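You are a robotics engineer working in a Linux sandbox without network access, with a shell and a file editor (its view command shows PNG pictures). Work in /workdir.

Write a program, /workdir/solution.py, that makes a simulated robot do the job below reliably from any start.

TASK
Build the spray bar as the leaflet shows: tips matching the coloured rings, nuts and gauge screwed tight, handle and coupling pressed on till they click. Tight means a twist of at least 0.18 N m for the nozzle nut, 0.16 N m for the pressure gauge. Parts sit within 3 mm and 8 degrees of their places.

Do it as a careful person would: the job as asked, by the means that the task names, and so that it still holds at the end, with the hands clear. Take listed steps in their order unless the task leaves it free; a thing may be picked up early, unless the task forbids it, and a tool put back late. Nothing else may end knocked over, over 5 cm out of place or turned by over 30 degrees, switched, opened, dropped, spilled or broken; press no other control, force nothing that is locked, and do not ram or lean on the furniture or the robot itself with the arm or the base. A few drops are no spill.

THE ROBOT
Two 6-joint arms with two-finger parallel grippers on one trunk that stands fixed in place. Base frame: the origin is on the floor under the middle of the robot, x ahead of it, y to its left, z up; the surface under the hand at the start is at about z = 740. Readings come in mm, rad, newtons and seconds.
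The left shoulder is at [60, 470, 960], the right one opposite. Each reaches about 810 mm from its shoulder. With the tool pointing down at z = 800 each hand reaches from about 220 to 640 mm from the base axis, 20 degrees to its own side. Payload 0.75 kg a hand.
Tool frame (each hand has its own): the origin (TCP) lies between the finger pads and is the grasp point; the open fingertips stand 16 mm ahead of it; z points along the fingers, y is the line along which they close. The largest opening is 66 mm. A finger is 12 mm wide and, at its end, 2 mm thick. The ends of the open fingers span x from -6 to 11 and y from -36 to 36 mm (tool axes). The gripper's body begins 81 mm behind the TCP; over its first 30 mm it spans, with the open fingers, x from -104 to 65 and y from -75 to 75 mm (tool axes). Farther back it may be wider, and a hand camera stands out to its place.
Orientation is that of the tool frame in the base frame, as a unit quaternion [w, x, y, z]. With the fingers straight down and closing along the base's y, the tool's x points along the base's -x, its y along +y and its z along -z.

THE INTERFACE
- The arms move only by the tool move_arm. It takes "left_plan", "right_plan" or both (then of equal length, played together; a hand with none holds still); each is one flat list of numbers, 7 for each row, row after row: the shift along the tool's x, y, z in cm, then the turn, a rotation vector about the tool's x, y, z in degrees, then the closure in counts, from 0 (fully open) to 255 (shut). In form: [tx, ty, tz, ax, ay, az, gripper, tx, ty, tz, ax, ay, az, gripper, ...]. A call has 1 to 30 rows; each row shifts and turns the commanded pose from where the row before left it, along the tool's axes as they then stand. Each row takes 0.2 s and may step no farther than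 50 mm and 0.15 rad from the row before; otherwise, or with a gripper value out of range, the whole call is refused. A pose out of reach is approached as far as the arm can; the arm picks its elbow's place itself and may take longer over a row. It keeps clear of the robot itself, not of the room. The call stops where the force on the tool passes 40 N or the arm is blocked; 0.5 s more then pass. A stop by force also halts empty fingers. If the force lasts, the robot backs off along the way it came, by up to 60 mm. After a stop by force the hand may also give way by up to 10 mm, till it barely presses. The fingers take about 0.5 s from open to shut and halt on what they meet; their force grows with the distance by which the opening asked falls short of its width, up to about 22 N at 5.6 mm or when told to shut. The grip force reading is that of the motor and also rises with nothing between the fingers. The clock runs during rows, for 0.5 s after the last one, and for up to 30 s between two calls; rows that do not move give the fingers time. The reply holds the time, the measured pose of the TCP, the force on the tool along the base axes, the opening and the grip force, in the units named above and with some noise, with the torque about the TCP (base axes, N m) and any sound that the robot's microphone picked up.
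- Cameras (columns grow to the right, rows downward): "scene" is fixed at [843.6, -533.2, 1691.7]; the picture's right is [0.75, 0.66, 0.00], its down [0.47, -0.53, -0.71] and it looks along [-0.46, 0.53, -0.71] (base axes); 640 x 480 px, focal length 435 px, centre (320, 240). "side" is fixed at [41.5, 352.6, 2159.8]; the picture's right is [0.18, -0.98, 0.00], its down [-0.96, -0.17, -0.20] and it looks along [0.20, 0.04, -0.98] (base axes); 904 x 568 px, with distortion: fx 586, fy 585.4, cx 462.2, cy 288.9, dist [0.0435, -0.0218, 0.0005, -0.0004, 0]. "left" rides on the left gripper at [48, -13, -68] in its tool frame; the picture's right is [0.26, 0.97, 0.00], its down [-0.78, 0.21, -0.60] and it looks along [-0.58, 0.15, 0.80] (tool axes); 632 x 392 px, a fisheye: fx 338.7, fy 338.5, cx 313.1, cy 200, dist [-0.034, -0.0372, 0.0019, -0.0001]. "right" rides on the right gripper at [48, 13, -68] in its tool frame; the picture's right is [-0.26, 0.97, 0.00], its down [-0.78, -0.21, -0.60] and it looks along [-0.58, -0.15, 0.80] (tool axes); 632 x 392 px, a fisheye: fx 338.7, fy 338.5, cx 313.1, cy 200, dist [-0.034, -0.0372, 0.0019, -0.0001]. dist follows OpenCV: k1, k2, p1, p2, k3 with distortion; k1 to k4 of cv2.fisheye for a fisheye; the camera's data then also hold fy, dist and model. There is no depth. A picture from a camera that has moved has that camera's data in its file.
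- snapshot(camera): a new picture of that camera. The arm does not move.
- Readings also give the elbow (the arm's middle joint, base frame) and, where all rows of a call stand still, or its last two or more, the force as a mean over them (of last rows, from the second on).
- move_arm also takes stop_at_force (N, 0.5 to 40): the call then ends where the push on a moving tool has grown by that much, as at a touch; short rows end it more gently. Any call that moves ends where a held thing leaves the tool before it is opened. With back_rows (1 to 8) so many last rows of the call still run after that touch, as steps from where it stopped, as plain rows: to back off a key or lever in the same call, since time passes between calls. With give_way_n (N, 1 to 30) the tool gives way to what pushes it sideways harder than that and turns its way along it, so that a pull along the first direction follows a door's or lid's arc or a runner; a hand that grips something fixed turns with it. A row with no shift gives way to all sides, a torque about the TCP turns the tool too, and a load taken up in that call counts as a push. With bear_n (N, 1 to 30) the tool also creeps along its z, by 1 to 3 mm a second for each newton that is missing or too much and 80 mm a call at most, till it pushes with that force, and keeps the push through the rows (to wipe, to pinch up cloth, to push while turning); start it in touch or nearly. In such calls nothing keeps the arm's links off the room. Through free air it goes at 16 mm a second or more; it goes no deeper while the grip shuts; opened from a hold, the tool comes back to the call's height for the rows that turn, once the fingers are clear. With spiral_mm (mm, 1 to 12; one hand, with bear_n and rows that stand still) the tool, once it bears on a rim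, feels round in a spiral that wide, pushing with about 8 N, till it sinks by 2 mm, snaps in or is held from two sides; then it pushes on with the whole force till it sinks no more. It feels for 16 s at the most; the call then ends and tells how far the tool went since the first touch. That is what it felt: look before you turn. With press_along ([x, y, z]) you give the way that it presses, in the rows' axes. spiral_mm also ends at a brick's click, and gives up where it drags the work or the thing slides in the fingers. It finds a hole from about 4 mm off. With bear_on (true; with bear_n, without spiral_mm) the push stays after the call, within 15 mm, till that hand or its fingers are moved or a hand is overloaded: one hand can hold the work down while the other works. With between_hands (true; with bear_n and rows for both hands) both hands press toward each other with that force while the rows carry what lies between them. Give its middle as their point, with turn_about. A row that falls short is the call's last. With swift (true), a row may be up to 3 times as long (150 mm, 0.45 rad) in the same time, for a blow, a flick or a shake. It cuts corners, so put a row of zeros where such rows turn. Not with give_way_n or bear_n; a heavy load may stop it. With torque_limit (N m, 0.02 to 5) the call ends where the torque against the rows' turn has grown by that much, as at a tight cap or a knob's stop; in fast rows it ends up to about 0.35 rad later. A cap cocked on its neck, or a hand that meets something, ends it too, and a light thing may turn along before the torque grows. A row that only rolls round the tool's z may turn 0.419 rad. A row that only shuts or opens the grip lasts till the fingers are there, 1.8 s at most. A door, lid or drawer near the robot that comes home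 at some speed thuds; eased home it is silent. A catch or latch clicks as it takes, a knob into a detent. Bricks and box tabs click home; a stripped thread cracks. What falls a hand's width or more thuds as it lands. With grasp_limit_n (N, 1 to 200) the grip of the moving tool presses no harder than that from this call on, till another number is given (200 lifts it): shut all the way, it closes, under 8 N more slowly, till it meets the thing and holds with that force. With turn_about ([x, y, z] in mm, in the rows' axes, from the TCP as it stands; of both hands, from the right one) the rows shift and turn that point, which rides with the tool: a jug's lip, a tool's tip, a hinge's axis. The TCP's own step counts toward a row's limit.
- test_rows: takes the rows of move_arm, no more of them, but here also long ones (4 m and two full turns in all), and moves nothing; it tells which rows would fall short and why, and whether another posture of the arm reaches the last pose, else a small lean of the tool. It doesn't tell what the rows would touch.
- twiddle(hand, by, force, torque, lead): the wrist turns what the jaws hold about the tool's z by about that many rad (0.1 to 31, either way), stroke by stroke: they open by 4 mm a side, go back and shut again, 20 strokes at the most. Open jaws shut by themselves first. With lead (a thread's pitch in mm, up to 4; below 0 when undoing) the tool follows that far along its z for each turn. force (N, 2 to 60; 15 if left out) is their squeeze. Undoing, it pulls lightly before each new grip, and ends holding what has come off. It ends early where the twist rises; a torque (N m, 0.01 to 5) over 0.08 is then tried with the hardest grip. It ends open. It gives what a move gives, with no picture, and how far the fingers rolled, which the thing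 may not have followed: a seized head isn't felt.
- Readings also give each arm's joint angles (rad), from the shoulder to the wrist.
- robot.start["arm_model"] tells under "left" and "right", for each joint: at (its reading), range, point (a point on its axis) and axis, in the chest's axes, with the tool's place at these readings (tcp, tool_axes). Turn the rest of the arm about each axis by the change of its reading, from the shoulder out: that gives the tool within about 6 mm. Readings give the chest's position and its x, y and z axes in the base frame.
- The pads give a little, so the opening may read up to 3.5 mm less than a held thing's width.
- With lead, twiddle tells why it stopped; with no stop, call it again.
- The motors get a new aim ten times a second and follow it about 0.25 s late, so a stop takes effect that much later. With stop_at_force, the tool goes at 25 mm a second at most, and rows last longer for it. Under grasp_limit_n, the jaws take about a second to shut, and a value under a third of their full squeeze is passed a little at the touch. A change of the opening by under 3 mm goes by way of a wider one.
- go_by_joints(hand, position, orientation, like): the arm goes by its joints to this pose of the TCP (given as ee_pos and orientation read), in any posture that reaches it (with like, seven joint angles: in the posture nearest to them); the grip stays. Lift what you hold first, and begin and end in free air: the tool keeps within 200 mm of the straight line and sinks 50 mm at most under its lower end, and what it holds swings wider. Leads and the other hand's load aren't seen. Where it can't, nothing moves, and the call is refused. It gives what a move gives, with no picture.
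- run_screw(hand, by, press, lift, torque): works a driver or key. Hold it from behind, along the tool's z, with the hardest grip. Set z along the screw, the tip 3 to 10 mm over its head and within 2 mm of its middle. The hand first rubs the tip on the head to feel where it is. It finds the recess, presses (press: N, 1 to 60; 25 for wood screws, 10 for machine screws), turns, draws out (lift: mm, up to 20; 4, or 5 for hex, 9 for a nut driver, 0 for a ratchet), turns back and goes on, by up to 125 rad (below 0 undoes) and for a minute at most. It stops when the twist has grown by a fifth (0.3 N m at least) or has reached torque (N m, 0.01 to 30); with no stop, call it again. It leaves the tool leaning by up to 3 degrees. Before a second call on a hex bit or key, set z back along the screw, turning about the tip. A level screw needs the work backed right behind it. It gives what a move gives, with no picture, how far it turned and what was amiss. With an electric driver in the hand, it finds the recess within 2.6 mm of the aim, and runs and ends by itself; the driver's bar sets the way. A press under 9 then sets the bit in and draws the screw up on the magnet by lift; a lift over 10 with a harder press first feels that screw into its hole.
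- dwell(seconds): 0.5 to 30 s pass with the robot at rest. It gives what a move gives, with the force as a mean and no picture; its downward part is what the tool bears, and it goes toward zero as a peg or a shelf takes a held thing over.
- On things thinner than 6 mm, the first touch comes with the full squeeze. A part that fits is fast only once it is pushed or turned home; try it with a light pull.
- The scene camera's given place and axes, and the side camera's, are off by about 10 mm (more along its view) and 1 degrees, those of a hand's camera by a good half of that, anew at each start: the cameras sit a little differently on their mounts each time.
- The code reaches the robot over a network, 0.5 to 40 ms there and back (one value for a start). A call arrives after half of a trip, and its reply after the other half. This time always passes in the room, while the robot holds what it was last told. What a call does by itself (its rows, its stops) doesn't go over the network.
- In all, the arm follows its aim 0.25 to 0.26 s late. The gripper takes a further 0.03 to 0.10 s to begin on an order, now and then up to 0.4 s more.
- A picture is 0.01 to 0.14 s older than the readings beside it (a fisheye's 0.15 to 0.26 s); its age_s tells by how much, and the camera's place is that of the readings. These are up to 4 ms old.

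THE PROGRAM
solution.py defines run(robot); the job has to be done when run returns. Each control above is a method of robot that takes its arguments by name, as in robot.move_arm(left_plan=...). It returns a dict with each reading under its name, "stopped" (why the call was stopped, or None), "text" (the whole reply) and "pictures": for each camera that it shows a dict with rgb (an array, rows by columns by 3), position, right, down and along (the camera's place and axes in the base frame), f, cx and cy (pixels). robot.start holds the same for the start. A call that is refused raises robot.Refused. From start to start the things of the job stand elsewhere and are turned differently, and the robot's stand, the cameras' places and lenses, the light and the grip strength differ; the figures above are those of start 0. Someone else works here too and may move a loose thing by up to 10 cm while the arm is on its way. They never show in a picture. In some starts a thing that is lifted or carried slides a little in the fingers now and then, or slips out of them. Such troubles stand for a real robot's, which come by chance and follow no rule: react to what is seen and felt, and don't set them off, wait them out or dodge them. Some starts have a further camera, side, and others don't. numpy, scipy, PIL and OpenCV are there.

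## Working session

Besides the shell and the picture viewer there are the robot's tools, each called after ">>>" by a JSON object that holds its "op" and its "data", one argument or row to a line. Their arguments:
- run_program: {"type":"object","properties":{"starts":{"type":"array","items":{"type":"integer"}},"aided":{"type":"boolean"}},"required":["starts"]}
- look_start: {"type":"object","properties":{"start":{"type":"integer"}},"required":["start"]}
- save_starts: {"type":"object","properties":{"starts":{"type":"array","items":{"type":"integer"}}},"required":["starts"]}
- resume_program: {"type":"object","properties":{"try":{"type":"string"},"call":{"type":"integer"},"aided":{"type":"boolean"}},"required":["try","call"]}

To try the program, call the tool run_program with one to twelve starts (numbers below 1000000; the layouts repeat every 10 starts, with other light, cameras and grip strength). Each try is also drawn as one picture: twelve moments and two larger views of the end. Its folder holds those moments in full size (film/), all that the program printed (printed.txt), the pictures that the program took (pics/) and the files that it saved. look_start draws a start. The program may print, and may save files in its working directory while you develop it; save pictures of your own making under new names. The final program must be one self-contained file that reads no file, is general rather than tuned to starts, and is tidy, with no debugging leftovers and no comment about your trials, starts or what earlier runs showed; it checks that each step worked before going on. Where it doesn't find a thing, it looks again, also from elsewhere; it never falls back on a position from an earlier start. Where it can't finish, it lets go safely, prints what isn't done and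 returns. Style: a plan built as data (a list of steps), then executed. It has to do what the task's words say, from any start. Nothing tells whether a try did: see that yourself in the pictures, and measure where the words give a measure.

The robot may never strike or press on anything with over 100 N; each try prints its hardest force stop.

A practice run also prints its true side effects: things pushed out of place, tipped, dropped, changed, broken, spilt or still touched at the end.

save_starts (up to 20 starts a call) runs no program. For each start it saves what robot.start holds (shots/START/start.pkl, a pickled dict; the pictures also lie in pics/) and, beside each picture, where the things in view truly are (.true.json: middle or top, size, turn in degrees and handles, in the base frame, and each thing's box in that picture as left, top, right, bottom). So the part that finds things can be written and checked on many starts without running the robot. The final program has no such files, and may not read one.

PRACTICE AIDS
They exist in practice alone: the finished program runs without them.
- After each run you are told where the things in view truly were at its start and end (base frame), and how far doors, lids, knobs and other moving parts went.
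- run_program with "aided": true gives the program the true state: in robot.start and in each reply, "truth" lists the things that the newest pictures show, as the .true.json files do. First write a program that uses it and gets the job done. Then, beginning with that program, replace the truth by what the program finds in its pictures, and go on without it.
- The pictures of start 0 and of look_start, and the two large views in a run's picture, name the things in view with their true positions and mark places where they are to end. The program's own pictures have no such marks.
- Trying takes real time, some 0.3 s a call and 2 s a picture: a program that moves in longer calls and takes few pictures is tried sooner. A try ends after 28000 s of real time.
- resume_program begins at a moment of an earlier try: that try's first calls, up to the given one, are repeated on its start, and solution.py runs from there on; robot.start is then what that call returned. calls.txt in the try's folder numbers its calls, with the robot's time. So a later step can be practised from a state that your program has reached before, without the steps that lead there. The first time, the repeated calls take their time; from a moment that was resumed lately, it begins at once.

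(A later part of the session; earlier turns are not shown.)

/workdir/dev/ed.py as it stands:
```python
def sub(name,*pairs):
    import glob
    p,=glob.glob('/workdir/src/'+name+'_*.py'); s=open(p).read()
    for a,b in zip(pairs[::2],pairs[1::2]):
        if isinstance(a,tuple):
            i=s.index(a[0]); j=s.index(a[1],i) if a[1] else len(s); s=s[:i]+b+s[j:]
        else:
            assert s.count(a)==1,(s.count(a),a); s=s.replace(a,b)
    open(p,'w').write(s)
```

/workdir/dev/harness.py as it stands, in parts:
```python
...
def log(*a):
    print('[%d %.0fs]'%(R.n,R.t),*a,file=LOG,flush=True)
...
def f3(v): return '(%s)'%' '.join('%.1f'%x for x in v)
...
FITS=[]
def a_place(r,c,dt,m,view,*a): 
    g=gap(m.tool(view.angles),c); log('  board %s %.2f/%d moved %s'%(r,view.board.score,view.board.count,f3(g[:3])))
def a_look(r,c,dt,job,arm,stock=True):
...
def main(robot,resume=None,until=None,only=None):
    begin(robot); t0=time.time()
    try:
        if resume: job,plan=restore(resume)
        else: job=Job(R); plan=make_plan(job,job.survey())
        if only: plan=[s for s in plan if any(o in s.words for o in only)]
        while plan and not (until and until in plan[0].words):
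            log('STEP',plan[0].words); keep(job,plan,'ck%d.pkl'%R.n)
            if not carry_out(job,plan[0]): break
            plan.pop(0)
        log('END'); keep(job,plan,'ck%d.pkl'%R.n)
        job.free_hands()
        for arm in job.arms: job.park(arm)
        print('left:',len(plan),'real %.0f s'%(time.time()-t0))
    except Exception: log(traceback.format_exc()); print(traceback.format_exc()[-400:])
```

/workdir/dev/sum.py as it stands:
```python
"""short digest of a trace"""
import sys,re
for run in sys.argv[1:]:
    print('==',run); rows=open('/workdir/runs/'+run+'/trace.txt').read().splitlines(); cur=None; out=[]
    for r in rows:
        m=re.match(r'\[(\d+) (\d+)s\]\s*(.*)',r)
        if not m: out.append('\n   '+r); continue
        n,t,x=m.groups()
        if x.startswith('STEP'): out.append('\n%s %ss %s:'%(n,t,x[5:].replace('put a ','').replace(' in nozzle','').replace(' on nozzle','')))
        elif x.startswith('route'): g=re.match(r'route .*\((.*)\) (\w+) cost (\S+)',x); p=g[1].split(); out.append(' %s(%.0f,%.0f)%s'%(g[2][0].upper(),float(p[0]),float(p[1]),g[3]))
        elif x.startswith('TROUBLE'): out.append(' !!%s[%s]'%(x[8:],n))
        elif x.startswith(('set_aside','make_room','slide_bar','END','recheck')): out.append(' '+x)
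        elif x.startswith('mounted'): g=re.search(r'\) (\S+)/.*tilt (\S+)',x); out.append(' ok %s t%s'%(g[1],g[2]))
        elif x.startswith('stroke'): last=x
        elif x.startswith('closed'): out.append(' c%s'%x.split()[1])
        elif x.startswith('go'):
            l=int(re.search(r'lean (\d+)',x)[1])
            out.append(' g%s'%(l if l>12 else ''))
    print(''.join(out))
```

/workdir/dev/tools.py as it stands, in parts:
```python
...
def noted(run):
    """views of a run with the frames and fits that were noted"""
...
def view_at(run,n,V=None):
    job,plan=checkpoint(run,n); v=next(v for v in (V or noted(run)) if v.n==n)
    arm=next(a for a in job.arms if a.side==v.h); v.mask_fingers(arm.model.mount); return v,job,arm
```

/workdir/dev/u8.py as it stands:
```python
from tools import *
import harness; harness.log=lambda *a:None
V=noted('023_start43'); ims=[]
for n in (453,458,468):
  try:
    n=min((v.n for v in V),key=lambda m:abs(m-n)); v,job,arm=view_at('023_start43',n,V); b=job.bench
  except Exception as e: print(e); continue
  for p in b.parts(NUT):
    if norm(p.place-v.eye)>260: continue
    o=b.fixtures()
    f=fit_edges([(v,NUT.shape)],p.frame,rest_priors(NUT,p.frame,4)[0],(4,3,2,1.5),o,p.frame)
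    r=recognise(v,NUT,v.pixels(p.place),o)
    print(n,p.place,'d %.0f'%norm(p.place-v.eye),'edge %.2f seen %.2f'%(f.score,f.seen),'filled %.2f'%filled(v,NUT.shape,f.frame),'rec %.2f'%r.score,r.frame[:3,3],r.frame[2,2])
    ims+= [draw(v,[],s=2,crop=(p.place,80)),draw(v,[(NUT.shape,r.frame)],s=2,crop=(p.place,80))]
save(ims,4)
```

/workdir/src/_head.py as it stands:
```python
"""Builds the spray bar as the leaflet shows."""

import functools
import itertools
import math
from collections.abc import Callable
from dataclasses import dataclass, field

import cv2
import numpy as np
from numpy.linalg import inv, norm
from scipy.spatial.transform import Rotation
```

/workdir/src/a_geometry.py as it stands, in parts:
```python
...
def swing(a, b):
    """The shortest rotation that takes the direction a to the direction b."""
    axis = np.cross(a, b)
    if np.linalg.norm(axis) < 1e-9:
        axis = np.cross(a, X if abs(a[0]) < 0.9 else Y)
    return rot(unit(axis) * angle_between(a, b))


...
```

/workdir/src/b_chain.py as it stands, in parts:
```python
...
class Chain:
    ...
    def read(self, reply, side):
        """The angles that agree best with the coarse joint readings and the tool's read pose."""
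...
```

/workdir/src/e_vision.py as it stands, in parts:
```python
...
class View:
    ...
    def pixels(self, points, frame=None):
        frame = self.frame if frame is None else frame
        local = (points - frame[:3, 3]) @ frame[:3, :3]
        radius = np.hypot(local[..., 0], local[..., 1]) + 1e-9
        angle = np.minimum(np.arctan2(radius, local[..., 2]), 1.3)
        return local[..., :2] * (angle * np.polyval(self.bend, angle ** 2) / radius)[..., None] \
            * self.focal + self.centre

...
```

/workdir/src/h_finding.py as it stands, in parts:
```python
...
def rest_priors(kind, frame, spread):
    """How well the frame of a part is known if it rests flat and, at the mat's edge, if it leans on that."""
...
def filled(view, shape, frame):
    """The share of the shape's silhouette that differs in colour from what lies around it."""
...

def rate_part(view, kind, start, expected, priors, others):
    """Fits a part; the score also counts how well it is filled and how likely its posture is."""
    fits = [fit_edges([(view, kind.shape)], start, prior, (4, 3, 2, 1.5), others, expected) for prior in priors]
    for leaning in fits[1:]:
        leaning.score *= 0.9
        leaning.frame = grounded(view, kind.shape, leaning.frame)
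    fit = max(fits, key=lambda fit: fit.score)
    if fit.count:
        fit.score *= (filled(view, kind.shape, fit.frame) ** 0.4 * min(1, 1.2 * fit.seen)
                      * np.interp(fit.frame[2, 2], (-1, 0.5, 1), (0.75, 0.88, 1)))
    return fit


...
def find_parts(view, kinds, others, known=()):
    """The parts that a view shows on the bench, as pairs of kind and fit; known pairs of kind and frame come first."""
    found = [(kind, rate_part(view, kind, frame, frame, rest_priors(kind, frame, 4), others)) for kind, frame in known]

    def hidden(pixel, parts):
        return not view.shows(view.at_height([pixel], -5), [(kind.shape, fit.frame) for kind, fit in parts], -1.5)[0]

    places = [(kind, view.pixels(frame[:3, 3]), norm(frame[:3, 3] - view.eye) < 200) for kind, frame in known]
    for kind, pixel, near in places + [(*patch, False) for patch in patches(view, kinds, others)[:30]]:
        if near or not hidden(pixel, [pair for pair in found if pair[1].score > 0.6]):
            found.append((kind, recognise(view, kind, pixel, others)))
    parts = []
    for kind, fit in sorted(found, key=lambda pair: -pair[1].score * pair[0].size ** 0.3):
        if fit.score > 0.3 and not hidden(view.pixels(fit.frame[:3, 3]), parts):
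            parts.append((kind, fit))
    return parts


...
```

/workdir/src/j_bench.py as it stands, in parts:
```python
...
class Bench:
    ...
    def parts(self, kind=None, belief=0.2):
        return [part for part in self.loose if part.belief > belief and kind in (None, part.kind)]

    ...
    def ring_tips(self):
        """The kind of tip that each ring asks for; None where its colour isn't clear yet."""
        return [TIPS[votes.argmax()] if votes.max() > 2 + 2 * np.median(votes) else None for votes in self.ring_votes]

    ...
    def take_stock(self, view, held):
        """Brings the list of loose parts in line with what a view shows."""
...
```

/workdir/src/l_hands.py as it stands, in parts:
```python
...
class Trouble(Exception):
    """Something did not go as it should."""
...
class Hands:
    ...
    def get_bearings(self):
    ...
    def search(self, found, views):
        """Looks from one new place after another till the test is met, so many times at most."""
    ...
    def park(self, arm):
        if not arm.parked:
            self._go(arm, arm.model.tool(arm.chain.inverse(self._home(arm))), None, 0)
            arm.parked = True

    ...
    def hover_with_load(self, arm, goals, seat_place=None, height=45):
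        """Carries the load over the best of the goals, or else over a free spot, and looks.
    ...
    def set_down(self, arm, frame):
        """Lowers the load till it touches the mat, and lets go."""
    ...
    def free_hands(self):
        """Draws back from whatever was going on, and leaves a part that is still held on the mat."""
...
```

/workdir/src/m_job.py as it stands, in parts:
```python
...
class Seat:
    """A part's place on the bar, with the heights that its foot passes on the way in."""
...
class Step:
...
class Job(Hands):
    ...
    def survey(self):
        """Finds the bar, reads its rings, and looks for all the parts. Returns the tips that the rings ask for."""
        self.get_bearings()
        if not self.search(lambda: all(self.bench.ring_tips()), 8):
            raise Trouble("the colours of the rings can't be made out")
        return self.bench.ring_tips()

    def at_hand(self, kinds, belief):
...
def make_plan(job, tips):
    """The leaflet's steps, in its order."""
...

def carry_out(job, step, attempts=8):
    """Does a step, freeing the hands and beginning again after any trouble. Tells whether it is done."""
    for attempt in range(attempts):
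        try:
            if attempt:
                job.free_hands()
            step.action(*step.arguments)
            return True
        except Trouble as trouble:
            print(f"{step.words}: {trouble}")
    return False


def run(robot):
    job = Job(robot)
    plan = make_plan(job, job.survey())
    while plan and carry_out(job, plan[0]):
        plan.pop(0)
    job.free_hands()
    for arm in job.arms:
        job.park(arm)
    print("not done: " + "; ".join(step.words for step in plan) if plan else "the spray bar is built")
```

View /workdir/v/a.png

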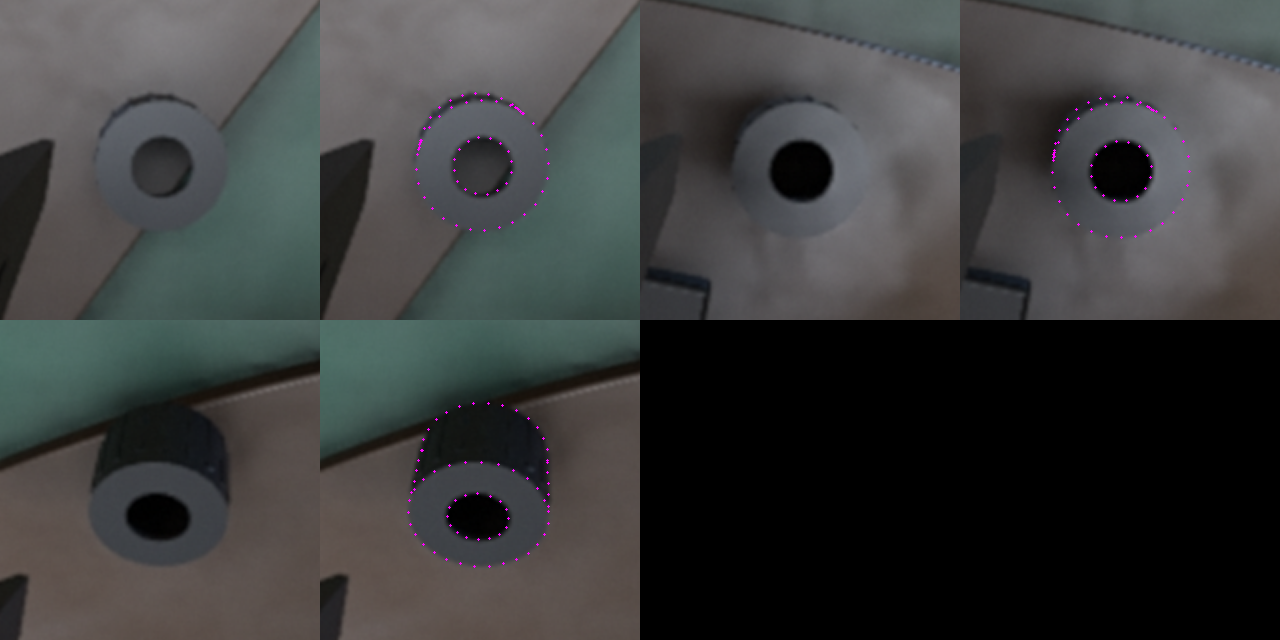

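```bash
cd /workdir/dev; cat > e33.py <<'EOF'
from ed import sub
sub('h',
'def rate_part(view, kind, start, expected, priors, others):','def rate_part(view, kind, start, expected, priors, others, doubt=0.4):',
'filled(view, kind.shape, fit.frame) ** 0.4','filled(view, kind.shape, fit.frame) ** doubt',
'''    """Fits a part; the score also counts how well it is filled and how likely its posture is."""''',
'''    """Fits a part; the score also counts how likely its posture is and, by the doubt, how well it is filled."""''',
'''    found = [(kind, rate_part(view, kind, frame, frame, rest_priors(kind, frame, 4), others)) for kind, frame in known]
''','''    places = [(kind, view.pixels(frame[:3, 3]), norm(frame[:3, 3] - view.eye) < 200) for kind, frame in known]
    found = [(kind, rate_part(view, kind, frame, frame, rest_priors(kind, frame, 4), others, 0.1 if near else 0.4))
             for (kind, frame), (_, _, near) in zip(known, places)]
''',
'''    places = [(kind, view.pixels(frame[:3, 3]), norm(frame[:3, 3] - view.eye) < 200) for kind, frame in known]
    for kind, pixel, near''','''    for kind, pixel, near''')
sub('m',('def carry_out',None),'''def carry_out(job, step, attempts=8):
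    """Does a step, freeing the hands and beginning again after any trouble. Tells whether it is done."""
    for attempt in range(attempts):
        try:
            if attempt:
                job.free_hands()
            step.action(*step.arguments)
            return True
        except (Trouble, job.robot.Refused) as trouble:
            print(f"{step.words}: {trouble}")
    return False


def run(robot):
    job = Job(robot)
    plan = [Step("find the bar and read its rings", job.survey, ())]
    if carry_out(job, plan[0], attempts=3):
        plan = make_plan(job, job.bench.ring_tips())
        while plan and carry_out(job, plan[0]):
            plan.pop(0)
    clear = Step("take the hands away", job.withdraw, ())
    if not carry_out(job, clear, attempts=3):
        plan.append(clear)
    print("not done: " + "; ".join(step.words for step in plan) if plan else "the spray bar is built")
''',
'''        """Finds the bar, reads its rings, and looks for all the parts. Returns the tips that the rings ask for."""
        self.get_bearings()
''','''        """Finds the mat, the easel and the bar, and reads the rings."""
        self.get_bearings()
''',
'''        return self.bench.ring_tips()
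''','')
EOF
python e33.py; cat ../src/f_calibration.py; sed -n 1,232p ../src/e_vision.py
```

```text
# ---------------------------------------------------------------- where a hand truly is

class Calibration:
    """Learns from pictures of the board where the hand is in the board's frame at given angles."""

    SPREAD = np.r_[30, 30, 8, np.radians([0.8, 0.8, 4]),        # the arm's foot
                   np.radians([0.5, 2, 2, 2, 2, 2]),            # the joints' zeros
                   0.4, 0.4, 0.4, np.radians([0.3, 0.3, 0.3]),  # the camera's seat
                   np.radians([0.4, 0.4, 0.2])]                 # sag under the arm's weight

    def __init__(self, chain, mount):
        self.chain, self.mount = chain, mount
        self.foot = shift(chain.shoulder - Z * MAT_HEIGHT)
        self.errors = np.zeros(len(self.SPREAD))
        self.covariance = np.diag(self.SPREAD ** 2)
        self.sightings = []
        self.tweak = np.eye(4)

    def _parts(self, errors):
        before = nudged(self.foot, errors[:6]) @ shift(-self.chain.shoulder)
        return before, nudged(self.mount, errors[12:18])

    def _offsets(self, angles, errors):
        offsets = errors[6:12] + 0 * angles
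        offsets[..., [1, 2, 4]] += errors[18:] * self.chain.loads(angles)
        return offsets

    def _camera(self, angles, errors):
        before, after = self._parts(errors)
        return before @ self.chain.forward(angles + self._offsets(angles, errors)) @ after

    @property
    def shoulder(self):
        return self.foot[:3, 3] + self.errors[:3]

    @property
    def base(self):
        return self._parts(self.errors)[0]

    def camera(self, angles):
        return self.tweak @ self._camera(angles, self.errors)

    def tool(self, angles):
        return self.camera(angles) @ inv(self.mount)

    def angles(self, tool):
        before, after = self._parts(self.errors)
        angles = self.chain.inverse(inv(self.tweak @ before) @ tool @ self.mount @ inv(after))
        return angles - self._offsets(angles - self._offsets(angles, self.errors), self.errors)

    def _wobble(self, angles):
        """The covariance, about the board's origin, of what the model leaves unexplained."""
        carry = np.eye(6)
        carry[:3, 3:] = np.cross(np.eye(3), self.tool(angles)[:3, 3])
        return carry @ inv(trust(0.25, 0.06)) @ carry.T

    def doubt(self, angles):
        """The covariance of the board's frame as a picture from these angles will show it."""
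        back = inv(self._camera(angles, self.errors))
        rate = slope(lambda e: gap(self._camera(angles, e) @ back, np.eye(4)), self.errors)[1]
        return rate @ self.covariance @ rate.T + self._wobble(angles)

    def learn(self, view, board):
        """Takes in the board's frame as fitted in a view, and makes the model true near that view."""
        if not self.sightings:
            heading = np.arctan2(board.frame[1, 0], board.frame[0, 0])
            self.foot = inv(pose(spin(Z, heading), board.frame[:3, 3] * [1, 1, 0])) @ self.foot
        axes = np.kron(np.eye(2), board.frame[:3, :3])
        own = axes.T @ board.knowledge @ axes + trust(60, 15)
        seen, wobble = inv(view.frame) @ board.frame, self._wobble(view.angles)
        self.sightings.append((view.angles, seen, np.linalg.cholesky(inv(inv(own) + wobble)).T))
        angles, seens, roots = map(np.array, zip(*self.sightings))

        def misses(errors):
            return np.einsum("nij,nj->ni", roots, gap(self._camera(angles, errors) @ seens, np.eye(4)))

        for _ in range(2 if len(angles) > 4 else 5):
            miss, rate = slope(misses, self.errors, 1e-6)
            weight = 1 / (1 + np.sum(miss ** 2, 1) / 40)
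            weight /= weight.max()
            self.covariance = inv(np.einsum("n,nij,nik->jk", weight, rate, rate) + np.diag(self.SPREAD ** -2.0))
            self.errors = self.errors - self.covariance @ (
                np.einsum("n,nij,ni->j", weight, rate, miss) + self.errors / self.SPREAD ** 2)
        rest = gap(self._camera(view.angles, self.errors) @ seen, np.eye(4))
        self.tweak = inv(nudged(np.eye(4), np.linalg.solve(own + inv(wobble), own @ rest)))

    def place(self, view, landmarks, others=()):
        """Gives the view its camera's frame. Tells whether the landmarks were seen in it."""
        self.tweak = np.eye(4)
        view.frame = self.camera(view.angles)
        fit, novice = Fit(np.eye(4)), len(self.sightings) < 3
        if self.sightings:
            fit = locate(view, landmarks, np.eye(4), inv(2 * self.doubt(view.angles)), others, 2000, 1 if novice else 0.5)
        if novice and fit.score < 0.5:
            fit = find_board(view)
        seen = fit.score >= 0.42 and fit.count >= (150 if novice else 30)
        if seen:
            self.learn(view, fit)
            view.frame = self.camera(view.angles)
        view.board = fit
        return seen
# ---------------------------------------------------------------- pictures

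class View:
    """A hand camera's picture, with the camera's frame and the pixels that the fingers leave free."""

    def __init__(self, picture, angles, opening):
        self.rgb = np.asarray(picture["rgb"])
        self.image = cv2.GaussianBlur(self.rgb.astype(np.float32), (0, 0), 0.5)
        self.soft = np.sqrt(cv2.GaussianBlur(self.image, (0, 0), 1.8) + 20)
        self.focal = np.array([picture["f"], picture["fy"]])
        self.centre = np.array([picture["cx"], picture["cy"]])
        self.bend = np.r_[np.array(picture["dist"])[::-1], 1]
        self.angles, self.opening = angles, opening
        self.frame = np.eye(4)
        rows, columns = np.indices(self.rgb.shape[:2])
        self.lens = np.uint8(np.hypot(columns - self.centre[0], rows - self.centre[1]) < 324)
        self.lens[[0, -1]] = self.lens[:, [0, -1]] = 0
        self.free = self.lens

    @property
    def eye(self):
        return self.frame[:3, 3]

    def pixels(self, points, frame=None):
        frame = self.frame if frame is None else frame
        local = (points - frame[:3, 3]) @ frame[:3, :3]
        radius = np.hypot(local[..., 0], local[..., 1]) + 1e-9
        angle = np.minimum(np.arctan2(radius, local[..., 2]), 1.3)
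        return local[..., :2] * (angle * np.polyval(self.bend, angle ** 2) / radius)[..., None] \
            * self.focal + self.centre

    def rays(self, pixels):
        flat = (np.asarray(pixels, float) - self.centre) / self.focal
        radius = norm(flat, axis=-1, keepdims=True) + 1e-9
        angle = np.linspace(0, 1.3, 200)
        angle = np.interp(radius, angle * np.polyval(self.bend, angle ** 2), angle)
        return np.concatenate([flat / radius * np.sin(angle), np.cos(angle)], -1) @ self.frame[:3, :3].T

    def at_height(self, pixels, z):
        rays = self.rays(pixels)
        return self.eye + rays * (z - self.eye[2]) / np.minimum(rays[..., 2:], -0.02)

    def mask_fingers(self, mount):
        self.free = self.lens.copy()
        for side, hull in itertools.product((-1, 1), FINGER_HULLS):
            corners = (hull + Y * self.opening / 2) * [1, side, 1]
            points = corners[:, None] + np.linspace(0, 1, 12)[:, None, None, None] * (corners - corners[:, None])
            pixels = self.pixels(points.reshape(-1, 3), mount)
            cv2.fillConvexPoly(self.free, cv2.convexHull(np.int32(pixels.round())), 0)
        self.free = cv2.erode(self.free, np.ones((5, 5), np.uint8))

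    def shows(self, points, others=(), skin=0.0):
        """Which points are in the picture and behind none of the others, each a shape with its frame."""
        clear = sample(self.free, self.pixels(points), cv2.INTER_NEAREST) > 0
        for shape, frame in others:
            back = inv(frame)
            clear[clear] = ~shape.covers(apply(back, self.eye), apply(back, points[clear]), skin)
        return clear

    def find_edges(self, pixels, normals, reach):
        """How far along each normal the nearest clear edge lies, and how clear it is (0 to 1)."""
        steps = np.arange(-reach - 0.5, reach + 0.51, 0.25)
        across, along = pixels[:, None] + normals[:, None] * steps[:, None], normals[:, None] @ [[0, 1], [-1, 0]]
        strip = sample(self.image, np.array([across - 0.6 * along, across + 0.6 * along]), cv2.INTER_CUBIC).mean(0)
        rise = norm(strip[:, 4:] - strip[:, :-4], axis=2) / np.sqrt(20 + strip[:, 2:-2].mean(2).clip(0))
        before, here, after, steps = rise[:, :-2], rise[:, 1:-1], rise[:, 2:], steps[3:-3]
        peaks = (here >= after) & (here > before)
        best = np.arange(len(pixels)), (here * peaks * np.exp(-(steps / reach) ** 2 / 0.72)).argmax(1)
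        lean = 0.5 * (before - after)[best] / ((before - 2 * here + after)[best] - 1e-9)
        return steps[best[1]] + 0.25 * np.clip(lean, -1, 1), np.clip(here[best] - 0.3, 0, 1) * peaks[best]


def sample(image, pixels, how=cv2.INTER_LINEAR, border=cv2.BORDER_CONSTANT):
    if not pixels.size:
        return np.zeros(pixels.shape[:-1] + image.shape[2:])
    grid = np.float32(pixels).reshape(-1, pixels.shape[-2], 2)
    return cv2.remap(image, grid, None, how, borderMode=border).reshape(pixels.shape[:-1] + image.shape[2:])


@dataclass
class Fit:
    frame: np.ndarray
    score: float = 0.0      # the share of the outline that lies on edges
    seen: float = 0.0       # the share of the outline that is in view
    count: int = 0
    knowledge: np.ndarray = field(default_factory=lambda: np.zeros((6, 6)))


def trust(shift_mm, turn_deg, axes=np.eye(3)):
    """The inverse covariance of a frame that is known to so many mm and degrees along the axes."""
    both = np.kron(np.eye(2), axes)
    return both @ np.diag(np.r_[shift_mm * np.ones(3), np.radians(turn_deg) * np.ones(3)] ** -2.0) @ both.T


def fit_edges(sights, frame, prior, reaches, others=(), expected=None):
    """Moves a frame till, for each (view, shape), the shape's outline lies on the picture's edges."""
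    expected = frame if expected is None else expected
    fit = Fit(frame)
    for reach in reaches:
        found, sectors, whole = [], [], 0
        for view, shape in sights:
            edges = shape.outline(apply(inv(frame), view.eye))
            whole += len(edges)
            points = apply(frame, edges[:, :3])
            clear = view.shows(points, others)
            if clear.sum() < 6:
                continue
            points, ways = points[clear], edges[clear, 3:] @ frame[:3, :3].T
            pixels = view.pixels(points)
            rates = (view.pixels(points + 0.01 * np.eye(3)[:, None]) - pixels) * 100
            normals = unit(np.einsum("nk,kni->ni", ways, rates)) @ [[0, 1], [-1, 0]]
            sectors.append(np.int32(np.arctan2(normals[:, 0], normals[:, 1]) % np.pi * 1.27))
            pull = np.einsum("kni,ni->nk", rates, normals)
            found.append(np.column_stack([pull, np.cross(points - frame[:3, 3], pull),
                                          *view.find_edges(pixels, normals, reach)]))
        if not found:
            return Fit(frame)
        found = np.vstack(found)
        rate, offsets, clearness = found[:, :6], found[:, 6], found[:, 7]
        step, noise = np.zeros(6), max(0.5, 0.25 * reach)
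        for _ in range(3):
            weight = clearness / (1 + ((offsets - rate @ step) / (0.3 * reach)) ** 2) / noise ** 2
            knowledge = rate.T * weight @ rate
            step = np.linalg.solve(knowledge + prior, rate.T * weight @ offsets + prior @ gap(expected, frame))
        frame = nudged(frame, step)
        sectors = np.concatenate(sectors)
        score = np.average(clearness * np.exp(-2 * (offsets - rate @ step) ** 2),
                           weights=1 / (np.bincount(sectors)[sectors] + 0.1 * len(found)))
        fit = Fit(frame, score, len(found) / whole, len(found), knowledge)
    return fit


DRAWS = np.vstack([np.zeros(6), np.random.default_rng(0).normal(size=(4000, 6))])


def scan(view, shape, frame, prior, count, others=(), seeds=6):
    """Draws frames from the prior. Returns them with how well their outlines lie on edges, the best first."""
    edges = shape.outline(apply(inv(frame), view.eye))
    edges = edges[view.shows(apply(frame, edges[:, :3]), others)]
    if len(edges) < 6:
        return frame[None], np.zeros(1)
    edges = edges[::1 + len(edges) // 120]
    spread = np.linalg.cholesky(inv(prior)).T

    def rated(frames):
        pixels, onward = (view.pixels(apply(frames, edges[:, :3] + step * edges[:, 3:])) for step in (0, 0.1))
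        normals = unit(onward - pixels) @ [[0, 2], [-2, 0]]
        rise = norm(sample(view.soft, pixels + normals) - sample(view.soft, pixels - normals), axis=2)
        scores = np.mean(np.tanh(rise / 1.5) * sample(view.free, pixels, cv2.INTER_NEAREST), 1)
        order = np.argsort(-scores)
        return frames[order], scores[order]

    frames = rated(nudged(frame, DRAWS[:count] @ spread))[0][:seeds]
    near = [rated(nudged(best, DRAWS[:20 + count // 10] @ spread * 0.25)) for best in frames]
    near.sort(key=lambda pair: -pair[1][0])
    return np.array([pair[0][0] for pair in near]), np.array([pair[1][0] for pair in near])


def locate(view, shape, frame, prior, others=(), count=400, enough=0.6):
    """Fits a shape near the frame; where that fits badly, from the likeliest other starts too."""
    reaches = (6, 4, 3, 2, 1.5)
    best = fit_edges([(view, shape)], frame, prior, reaches, others)
    if best.score < enough and best.count:
        for start in scan(view, shape, frame, prior, count, others)[0][:4]:
            fit = fit_edges([(view, shape)], start, prior, reaches[1:], others, frame)
            best = max(best, fit, key=lambda fit: fit.score * min(fit.count, 0.8 * best.count))
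    return best


def find_mount(views, given):
    """The camera's true frame on the hand, from where the dark fingers show in its pictures."""
    offsets = np.array(list(itertools.product(np.arange(-18, 18.1, 1.5), repeat=3)))
    sights, contrast = [], 0
    for view, side in itertools.product(views, (-1, 1)):
        view.frame, view.free = pose(given[:3, :3]), view.lens
        mirror = np.array([1, side, 1])
        origin = side * Y * view.opening / 2 - given[:3, 3]
        finger = Shape(FINGER_EDGES.edges * np.tile(mirror, 2)).at(*origin)
        sights.append((view, finger))
        points = finger.edges[:, :3]
        pixels = view.pixels(points)
        normals = unit(view.pixels(points + 0.1 * finger.edges[:, 3:]) - pixels) @ [[0, 1], [-1, 0]]
        normals *= np.sign(np.sum(normals * (pixels - view.pixels(FINGER_MIDDLE * mirror + origin)), 1))[:, None]
        light = np.log(cv2.GaussianBlur(view.image.mean(2), (0, 0), 1.5) + 10)
        pixels = view.pixels(points + offsets[:, None])
        contrast += np.tanh(2 * (sample(light, pixels + 3 * normals) - sample(light, pixels - 3 * normals))).sum(1)
    fit = max((fit_edges(sights, shift(offsets[i]), trust(8, 0.8), (6, 4, 3, 2, 2, 1.5), expected=np.eye(4))
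               for i in np.argsort(-contrast)[:4]), key=lambda fit: fit.score)
    return shift(given[:3, 3]) @ inv(fit.frame) @ pose(given[:3, :3]), fit.score


def plane(x_range, y_range, z, step):
    """A grid of points on a level plane."""
    return np.stack(np.meshgrid(np.arange(*x_range, step), np.arange(*y_range, step), [z], indexing="ij"), -1)[:, :, 0]


def white_rings(view):
    """Where white rings of a holder's size and height lie."""
    grid = plane(view.eye[0] + np.array([-200, 450]), view.eye[1] + np.array([-450, 450]), 10, 1.5)
    light = np.log(sample(view.image.min(2), view.pixels(grid)) + 20)
    radius = 1.5 * np.hypot(*np.mgrid[-12:13, -12:13])
    hole, ring, around = (cv2.filter2D(light, -1, np.float32(band / band.sum())) for band in
                          (radius < 4.5, (radius > 6.5) & (radius < 10.5), (radius > 13) & (radius < 17)))
    strength = np.minimum(ring - hole, ring - around) * view.shows(grid)
    peaks = (strength > 0.1) & (strength == cv2.dilate(strength, np.ones((15, 15))))
    return grid[peaks][np.argsort(-strength[peaks])[:24]]


def find_board(view):
    """The board's frame as this view has it, from the rows of white holders."""
    rings = white_rings(view)
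    flat = rings[:, 0] + 1j * rings[:, 1]
    holders = np.array([(x, y, top) for x, y, _, top, _ in HOLDERS])
    pattern = holders[:, 0] + 1j * holders[:, 1]
    guesses = {}
    for (a, b), (i, j) in itertools.product(itertools.permutations(flat, 2), itertools.combinations(pattern, 2)):
        factor = (b - a) / (j - i)
        if abs(j - i) < 110 and 0.8 < abs(factor) < 1.25 and abs(np.angle(factor)) < 0.8:
            misses = np.abs((a + factor * (pattern - i))[:, None] - flat)
            hits = np.flatnonzero(misses.min(1) < 4 + 0.06 * np.abs(pattern - (i + j) / 2))
            guesses[tuple(hits), tuple(misses.argmin(1)[hits])] = pose(
                spin(Z, np.angle(factor)), ((a - factor * i).real, (a - factor * i).imag, 0))
    best, prior = Fit(np.eye(4)), trust((60, 60, 25), (3, 3, 10))
    for (hits, peaks), frame in sorted(guesses.items(), key=lambda item: -len(item[0][0]))[:6]:
        seen, step = view.pixels(rings[list(peaks)]), np.zeros(6)
        for _ in range(4):
            miss, rate = slope(
                lambda d: (view.pixels(apply(nudged(frame, d), holders[list(hits)])) - seen).ravel(), step)
            step = step - np.linalg.solve(rate.T @ rate + prior, rate.T @ miss + prior @ step)
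        fit = locate(view, BOARD + BAR, nudged(frame, step), rate.T @ rate / 9 + prior, count=600, enough=1)
        best = max(best, fit, key=lambda fit: fit.score * min(fit.count, 200))
    return best
```

```bash
cd /workdir/dev; cat > e34.py <<'EOF'
from ed import sub
sub('m',
('    def survey(self):','    def at_hand'),'''    def survey(self, seats):
        """Finds the mat, the easel and the bar, and notes which tip the ring at each of the seats asks for."""
        self.get_bearings()
        if not self.search(lambda: all(self.bench.ring_tips()), 8):
            raise Trouble("the colours of the rings can't be made out")
        for seat, tip in zip(seats, self.bench.ring_tips()):
            seat.kind = tip

''',
'''    kind: Kind
    y: float
''','''    kind: Kind | None       # for a tip, known once the ring is read
    y: float
''',
'def make_plan(job, tips):','def make_plan(job):',
'''    sprays = [Seat(tip, y, 86.7, 86.7, 80.7, 1.9) for tip, y in zip(tips, NOZZLES)]''','''    tips = [Seat(None, y, 86.7, 86.7, 80.7, 1.9) for y in NOZZLES]''',
('    plan = [Step("lay out the parts"','    for n, seat in enumerate(nuts, 1)'),
'''    plan = [Step("find the bar and read its rings", job.survey, (tips,)),
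            Step("lay out the parts", job.lay_out, (strainers + tips + nuts + [gauge, coupling, handle],))]
    for name, seats in (("a strainer", strainers), ("the matching tip", tips)):
        plan += [Step(f"put {name} in nozzle {n}", job.put_in, (seat,)) for n, seat in enumerate(seats, 1)]
''',
('def run(robot):',None),'''def run(robot):
    job = Job(robot)
    plan = make_plan(job)
    while plan and carry_out(job, plan[0]):
        plan.pop(0)
    leave = Step("take the hands away", job.withdraw)
    if not carry_out(job, leave):
        plan.append(leave)
    print("not done: " + "; ".join(step.words for step in plan) if plan else "the spray bar is built")
''',
'    arguments: tuple\n','    arguments: tuple = ()\n')
sub('l',
'''        self.arms = [Arm(robot, "right")''','''        self.robot = robot
        self.arms = [Arm(robot, "right")''',
'''                self.set_down(arm, self.hover_with_load(arm, [])[1])
''','''                self.set_down(arm, self.hover_with_load(arm, [])[1])

    def withdraw(self):
        """Leaves both hands empty and well above the bench."""
        self.free_hands()
        if self.bench.easel is not None:
            for arm in self.arms:
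                self.park(arm)
''')
sub('f','        view.board = fit\n','')
EOF
python e34.py; python - <<'EOF'
s=open('harness.py').read()
s=s.replace("log('  board %s %.2f/%d moved %s'%(r,view.board.score,view.board.count,f3(g[:3])))","log('  board %s %.2f/%d moved %s'%(r,FITS[-1].score,FITS[-1].count,f3(g[:3])))").replace("FITS=[]","FITS=[Fit(np.eye(4))]")
s=s.replace("plan=make_plan(job,job.survey())","plan=make_plan(job)")
s=s.replace("if only: plan=[s for s in plan if any(o in s.words for o in only)]","if only: plan=[s for s in plan if any(o in s.words for o in only+['read its rings'])]\n        job.robot=R")
s=s.replace("""        job.free_hands()
        for arm in job.arms: job.park(arm)
""","""        carry_out(job,Step('leave',job.withdraw))
""")
open('harness.py','w').write(s)
s=open('sum.py').read().replace("x[5:].replace('put a ','')","x[5:].replace('put a ','').replace('put the matching ','').replace('tighten the nut','T')"); open('sum.py','w').write(s)
EOF
cat > build.py <<'EOF'
"""Joins the sources into one file."""
import glob,sys
parts=[open(f).read().strip('\n') for f in ['/workdir/src/_head.py']+sorted(glob.glob('/workdir/src/[a-z]_*.py'))]
text='\n\n\n'.join(parts)+'\n'
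compile(text,'solution','exec')
open(sys.argv[1] if len(sys.argv)>1 else '/workdir/solution.py','w').write(text)
print(len(text.splitlines()),'lines; longest',max(map(len,text.splitlines())))
EOF
python build.py /tmp/s.py; python -m pyflakes /tmp/s.py 2>&1 | head; python - <<'EOF'
import re,ast
s=open('/tmp/s.py').read(); t=ast.parse(s)
names=[n.name for n in ast.walk(t) if isinstance(n,(ast.FunctionDef,ast.ClassDef))]+[x.id for n in t.body if isinstance(n,ast.Assign) for tt in n.targets for x in ast.walk(tt) if isinstance(x,ast.Name)]
print([n for n in set(names) if len(re.findall(r'\b%s\b'%n,s))<2])
print([ (i+1,len(l)) for i,l in enumerate(s.splitlines()) if len(l)>120])
EOF
python u8.py >/dev/null; cat > u9.py <<'EOF'
from tools import *
import harness; harness.log=lambda *a:None
V=noted('023_start43')
for n in (453,458):
    v,job,arm=view_at('023_start43',n,V); b=job.bench; b.take_stock(v,[]); print([(p.kind.name,round(p.belief,2)) for p in b.loose if p.fresh])
EOF
python u9.py
```

```text
1936 lines; longest 128
python3.13: No module named pyflakes
['swing', '__add__', '__post_init__', 'run']
[(715, 122), (887, 124), (1351, 125), (1743, 128), (1764, 122), (1797, 122)]
[('nut', np.float64(0.4))]
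[('nut', np.float64(0.54))]
```

```bash
cd /workdir/dev; cat > e35.py <<'EOF'
from ed import sub
sub('a',('def swing(a, b):','def nearest_rotation'),'')
EOF
python e35.py; python build.py /tmp/s.py; awk 'length>120{print NR": "$0}' /tmp/s.py; cat ../solution.py
```

```text
1928 lines; longest 128
707:             fit = locate(view, landmarks, np.eye(4), inv(2 * self.doubt(view.angles)), others, 2000, 1 if novice else 0.5)
879:         share, tone = (cv2.GaussianBlur(layer, (0, 0), kind.size / 4) for layer in (free, free * toned(colours, kind.tone)))
1343:     return [Goal(np.concatenate([kind.resting(tilt, headings, spot + Z * drop) @ turns for spot in spots]).reshape(-1, 4, 4),
1735:                 cost = trouble_to_pick(self.arms, rest, part) + trouble_to_pick(self.arms, bench.bodies(other.place), other) / 4
1756:         best = cheapest(arm, frames, hand_costs(arm, room, frames, width) + hand_costs(arm, room, motion @ frames, width))
1789:                 goal, frame, seen = self.hover_with_load(arm, route.goals, route.seat[:3, 3], seat.clear - seat.rest + 18)
import sys; sys.path.insert(0,'/workdir/dev')
import harness
def run(robot): harness.main(robot)
```

>>> {"op": "run_program", "data": {
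  "starts": [40,46]
}}

```text
start 40: the program ran to its end; ended at 1203 s after 713 calls; force stops 0; side effects: none; picture: runs/024_start40/film.png
truly, at the start (base frame, mm): nozzle strainer middle [283.0, -54.0, 764.0], turned 147.0 degrees; red spray tip middle [304.0, -131.0, 759.0], turned 51.0 degrees; nozzle strainer middle [382.0, 194.0, 764.0], turned -36.0 degrees; yellow spray tip middle [574.0, -7.0, 759.0], turned 126.0 degrees; nozzle strainer middle [304.0, 0.0, 764.0], turned -163.0 degrees; blue spray tip middle [574.0, -271.0, 759.0], turned 57.0 degrees; nozzle strainer middle [542.0, 161.0, 764.0], turned -89.0 degrees; yellow spray tip middle [562.0, -218.0, 759.0], turned 41.0 degrees; nozzle strainer middle [292.0, 83.0, 764.0], turned -167.0 degrees; red spray tip middle [387.0, -360.0, 759.0], turned 129.0 degrees; nozzle nut middle [358.0, 342.0, 760.0], turned -151.0 degrees; nozzle nut middle [517.0, 264.0, 760.0], turned 13.0 degrees; nozzle nut middle [649.0, 256.0, 752.0], turned -41.0 degrees; nozzle nut middle [274.0, 265.0, 760.0], turned -24.0 degrees; nozzle nut middle [639.0, 164.0, 752.0], turned 27.0 degrees; pressure gauge middle [317.0, -405.0, 771.0], turned 141.0 degrees
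truly, at the end (base frame, mm): nozzle strainer middle [470.0, -225.0, 818.0], turned 111.0 degrees; red spray tip middle [470.0, 55.0, 840.0], turned 62.0 degrees; nozzle strainer middle [471.0, -15.0, 818.0], turned 149.0 degrees; yellow spray tip middle [471.0, -15.0, 840.0], turned 57.0 degrees; nozzle strainer middle [470.0, -85.0, 818.0], turned -178.0 degrees; blue spray tip middle [470.0, -85.0, 840.0], turned 71.0 degrees; nozzle strainer middle [470.0, 55.0, 818.0], turned -101.0 degrees; yellow spray tip middle [471.0, -155.0, 840.0], turned 51.0 degrees; nozzle strainer middle [471.0, -155.0, 818.0], turned 161.0 degrees; red spray tip middle [471.0, -225.0, 840.0], turned 149.0 degrees; nozzle nut middle [470.0, -225.0, 829.0], turned 124.0 degrees; nozzle nut middle [470.0, -155.0, 829.0], turned -49.0 degrees; nozzle nut middle [470.0, -15.0, 829.0], turned -104.0 degrees; nozzle nut middle [470.0, 55.0, 829.0], turned 101.0 degrees; nozzle nut middle [470.0, -85.0, 829.0], turned -40.0 degrees; pressure gauge middle [470.0, -300.0, 825.0], turned -179.0 degrees
left: 0 real 2754 s

start 46: the program ran to its end; ended at 1157 s after 685 calls; force stops 0; side effects: none; picture: runs/024_start46/film.png
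truly, at the start (base frame, mm): nozzle strainer middle [353.0, -34.0, 764.0], turned 77.0 degrees; red spray tip middle [626.0, -296.0, 751.0], turned 138.0 degrees; nozzle strainer middle [632.0, 377.0, 756.0], turned -153.0 degrees; yellow spray tip middle [568.0, -177.0, 759.0], turned -140.0 degrees; nozzle strainer middle [642.0, 216.0, 756.0], turned -10.0 degrees; blue spray tip middle [503.0, -473.0, 759.0], turned -15.0 degrees; nozzle strainer middle [581.0, 123.0, 764.0], turned -167.0 degrees; yellow spray tip middle [334.0, -294.0, 759.0], turned -70.0 degrees; nozzle strainer middle [277.0, 223.0, 764.0], turned -62.0 degrees; red spray tip middle [438.0, -503.0, 759.0], turned 44.0 degrees; nozzle nut middle [556.0, -39.0, 760.0], turned 69.0 degrees; nozzle nut middle [503.0, 270.0, 760.0], turned 63.0 degrees; nozzle nut middle [647.0, 289.0, 752.0], turned -47.0 degrees; nozzle nut middle [259.0, 150.0, 760.0], turned -168.0 degrees; nozzle nut middle [457.0, 332.0, 760.0], turned -9.0 degrees; pressure gauge middle [566.0, -415.0, 771.0], turned 2.0 degrees
truly, at the end (base frame, mm): nozzle strainer middle [470.0, -226.0, 818.0], turned 53.0 degrees; red spray tip middle [471.0, 55.0, 840.0], turned 118.0 degrees; nozzle strainer middle [471.0, 54.0, 818.0], turned -143.0 degrees; nozzle strainer middle [470.0, -15.0, 818.0], turned -38.0 degrees; blue spray tip middle [470.0, -85.0, 840.0], turned 140.0 degrees; nozzle strainer middle [470.0, -85.0, 818.0], turned -171.0 degrees; yellow spray tip middle [470.0, -15.0, 840.0], turned 82.0 degrees; nozzle strainer middle [470.0, -156.0, 818.0], turned -112.0 degrees; red spray tip middle [471.0, -225.0, 840.0], turned 80.0 degrees; nozzle nut middle [470.0, -225.0, 829.0], turned -117.0 degrees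; nozzle nut middle [470.0, -15.0, 829.0], turned 135.0 degrees; nozzle nut middle [470.0, 55.0, 829.0], turned -97.0 degrees; nozzle nut middle [470.0, -155.0, 829.0], turned 158.0 degrees; nozzle nut middle [470.0, -85.0, 829.0], turned 122.0 degrees; pressure gauge middle [470.0, -300.0, 825.0], turned 51.0 degrees; hose coupling middle [471.0, 189.0, 835.0], turned -2.0 degrees
left: 0 real 2571 s
```

```bash
cd /workdir; python dev/sum.py 024_start40 024_start46 | cut -c1-260
```

```text
== 024_start40

0 0s find the bar and read its rings:
13 22s lay out the parts: g g g g g g g13 g g18 g set_aside ('yellow tip', '(104.5 74.4 7.6)') R(104,74)8.4 g g35 g30 c11.3 g30
51 106s strainer 1: R(-187,31)0.0 g c17.2 g ok 0.61 t0.7
68 133s strainer 2: R(-178,168)0.3 g c17.9 g ok 0.57 t2.1
85 157s strainer 3: R(-166,86)0.0 g c17.2 g ok 0.62 t0.8
105 185s strainer 4: L(-88,278)1.2 g g20 c17.2 g20 g24 g29 g29 g32 g33 ok 0.59 t1.5
154 254s strainer 5: L(72,246)0.3 g c17.9 g ok 0.61 t1.1
171 278s tip 1: R(-83,-275)0.0 g g c11.7 g ok 0.78 t0.6
188 304s tip 2: R(92,-133)0.0 g c11.7 g ok 0.72 t0.6
205 326s tip 3: R(104,-186)0.0 g c11.7 g ok 0.72 t0.3
221 348s tip 4: R(-69,42)0.6 g15 c11.3 g15 ok 0.78 t0.3
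238 370s tip 5: L(-166,-46)1.4 g g20 c11.3 g20 ok 0.77 t0.2
255 396s nut 1: L(-112,427)4.0 g c28.9 g g R(-179,58)0.0 g g c29.6 g ok 0.63 t0.9
296 460s T 1: g c29.2 c29.6 c29.6 ok 0.58 t0.4
324 517s nut 2: L(47,349)4.0 g g c29.2 g g R(-179,62)0.0 g g c29.2 g ok 0.66 t0.5
363 580s T 2: g c29.2 c29.6 c29.2 ok 0.63 t0.2
390 636s nut 3: L(169,251)3.5 g g35 c29.6 g35 ok 0.72 t0.6
409 666s T 3: g g c29.6 c29.6 c29.2 ok 0.60 t0.5
438 727s nut 4: L(179,342)1.2 g g21 c29.6 g20 ok 0.66 t0.2
459 758s T 4: g g20 c29.2 c29.2 c29.2 c29.2 c29.2 c29.2 c29.2 ok 0.53 t0.2
506 852s nut 5: L(-197,348)0.3 g g c29.2 g ok 0.71 t0.5
531 890s T 5: g c29.6 c29.6 c29.2 c29.2 c29.2 c29.6 ok 0.60 t0.3
572 974s put the gauge in its port: R(-153,-320)0.0 g g c48.8 g ok 0.61 t0.9
593 1003s tighten the gauge: g c49.1 c49.1 c49.1 c49.1 ok 0.60 t0.2
638 1090s press the coupling on: R(-175,-137)4.0 g c28.1 g g L(-178,100)0.0 g g c28.5 g ok 0.63 t1.9
673 1142s press the handle on: R(-84,-70)4.4 g g c50.7 g g L(-179,100)0.0 g g c15.2 g ok 0.61 t0.6 END g
== 024_start46

0 0s find the bar and read its rings:
13 23s lay out the parts: g g g g g g g g13 g18 g g g g g g set_aside ('nut', '(86.7 44.3 11.4)') R(87,44)7.2 g20 g20 c29.4 g20 g21
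62 122s strainer 1: R(-118,51)0.0 g c17.7 g ok 0.59 t1.6
82 152s strainer 2: L(-193,307)4.0 g g c17.9 g R(-174,109)0.0 g g c17.7 g g ok 0.67 t1.3
121 211s strainer 3: L(112,208)3.0 g g30 c17.7 g30 ok 0.71 t0.9
143 243s strainer 4: L(172,300)1.1 g21 c17.9 g20 ok 0.73 t1.3
163 271s strainer 5: L(162,462)0.2 g c17.7 g ok 0.67 t0.5
180 296s tip 1: R(-30,-422)0.0 g g c11.5 g ok 0.73 t1.0
197 321s tip 2: R(98,-92)0.1 g c11.5 g ok 0.72 t0.1
216 345s tip 3: R(33,-388)0.1 g c11.5 g ok 0.54 t0.8
235 373s tip 4: R(-136,-209)1.0 g15 c11.7 g15 ok 0.50 t2.2
260 409s tip 5: R(157,-212)2.2 g25 c11.5 g25 ok 0.67 t0.7
282 440s nut 1: R(-215,39)0.0 g c29.2 g ok 0.62 t1.1
300 466s T 1: g c29.9 c29.2 c29.9 ok 0.63 t0.3
329 523s nut 2: R(-211,235)2.3 g25 g25 c29.9 g25 ok 0.71 t1.3
352 558s T 2: g c29.9 c29.4 c29.4 ok 0.53 t0.2
378 613s nut 3: L(-13,417)3.2 g g30 c29.9 g30 ok 0.61 t1.9
397 646s T 3: g g c29.9 c29.7 c29.2 ok 0.57 t0.3
425 707s nut 4: L(34,354)1.1 g g20 c29.0 g20 ok 0.64 t1.4
444 736s T 4: g g25 c29.2 c29.2 c29.2 c29.2 c29.2 c29.2 c29.2 ok 0.53 t0.1
491 830s nut 5: L(176,374)0.5 g g c29.7 g15 ok 0.59 t0.4
511 860s T 5: g c29.4 c29.4 c29.9 ok 0.55 t0.1
539 916s put the gauge in its port: R(96,-330)0.0 g g c48.5 g ok 0.64 t2.1
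560 946s tighten the gauge: g c49.2 c49.2 c48.8 c48.5 ok 0.56 t0.2
605 1032s press the coupling on: R(-211,-115)4.0 g c28.1 g g L(-179,101)0.0 g g c28.8 g ok 0.62 t1.6
644 1089s press the handle on: R(-107,-446)8.5 g g43 c50.8 g50 L(-216,79)0.3 g g c15.2 g ok 0.60 t0.8 END g
```

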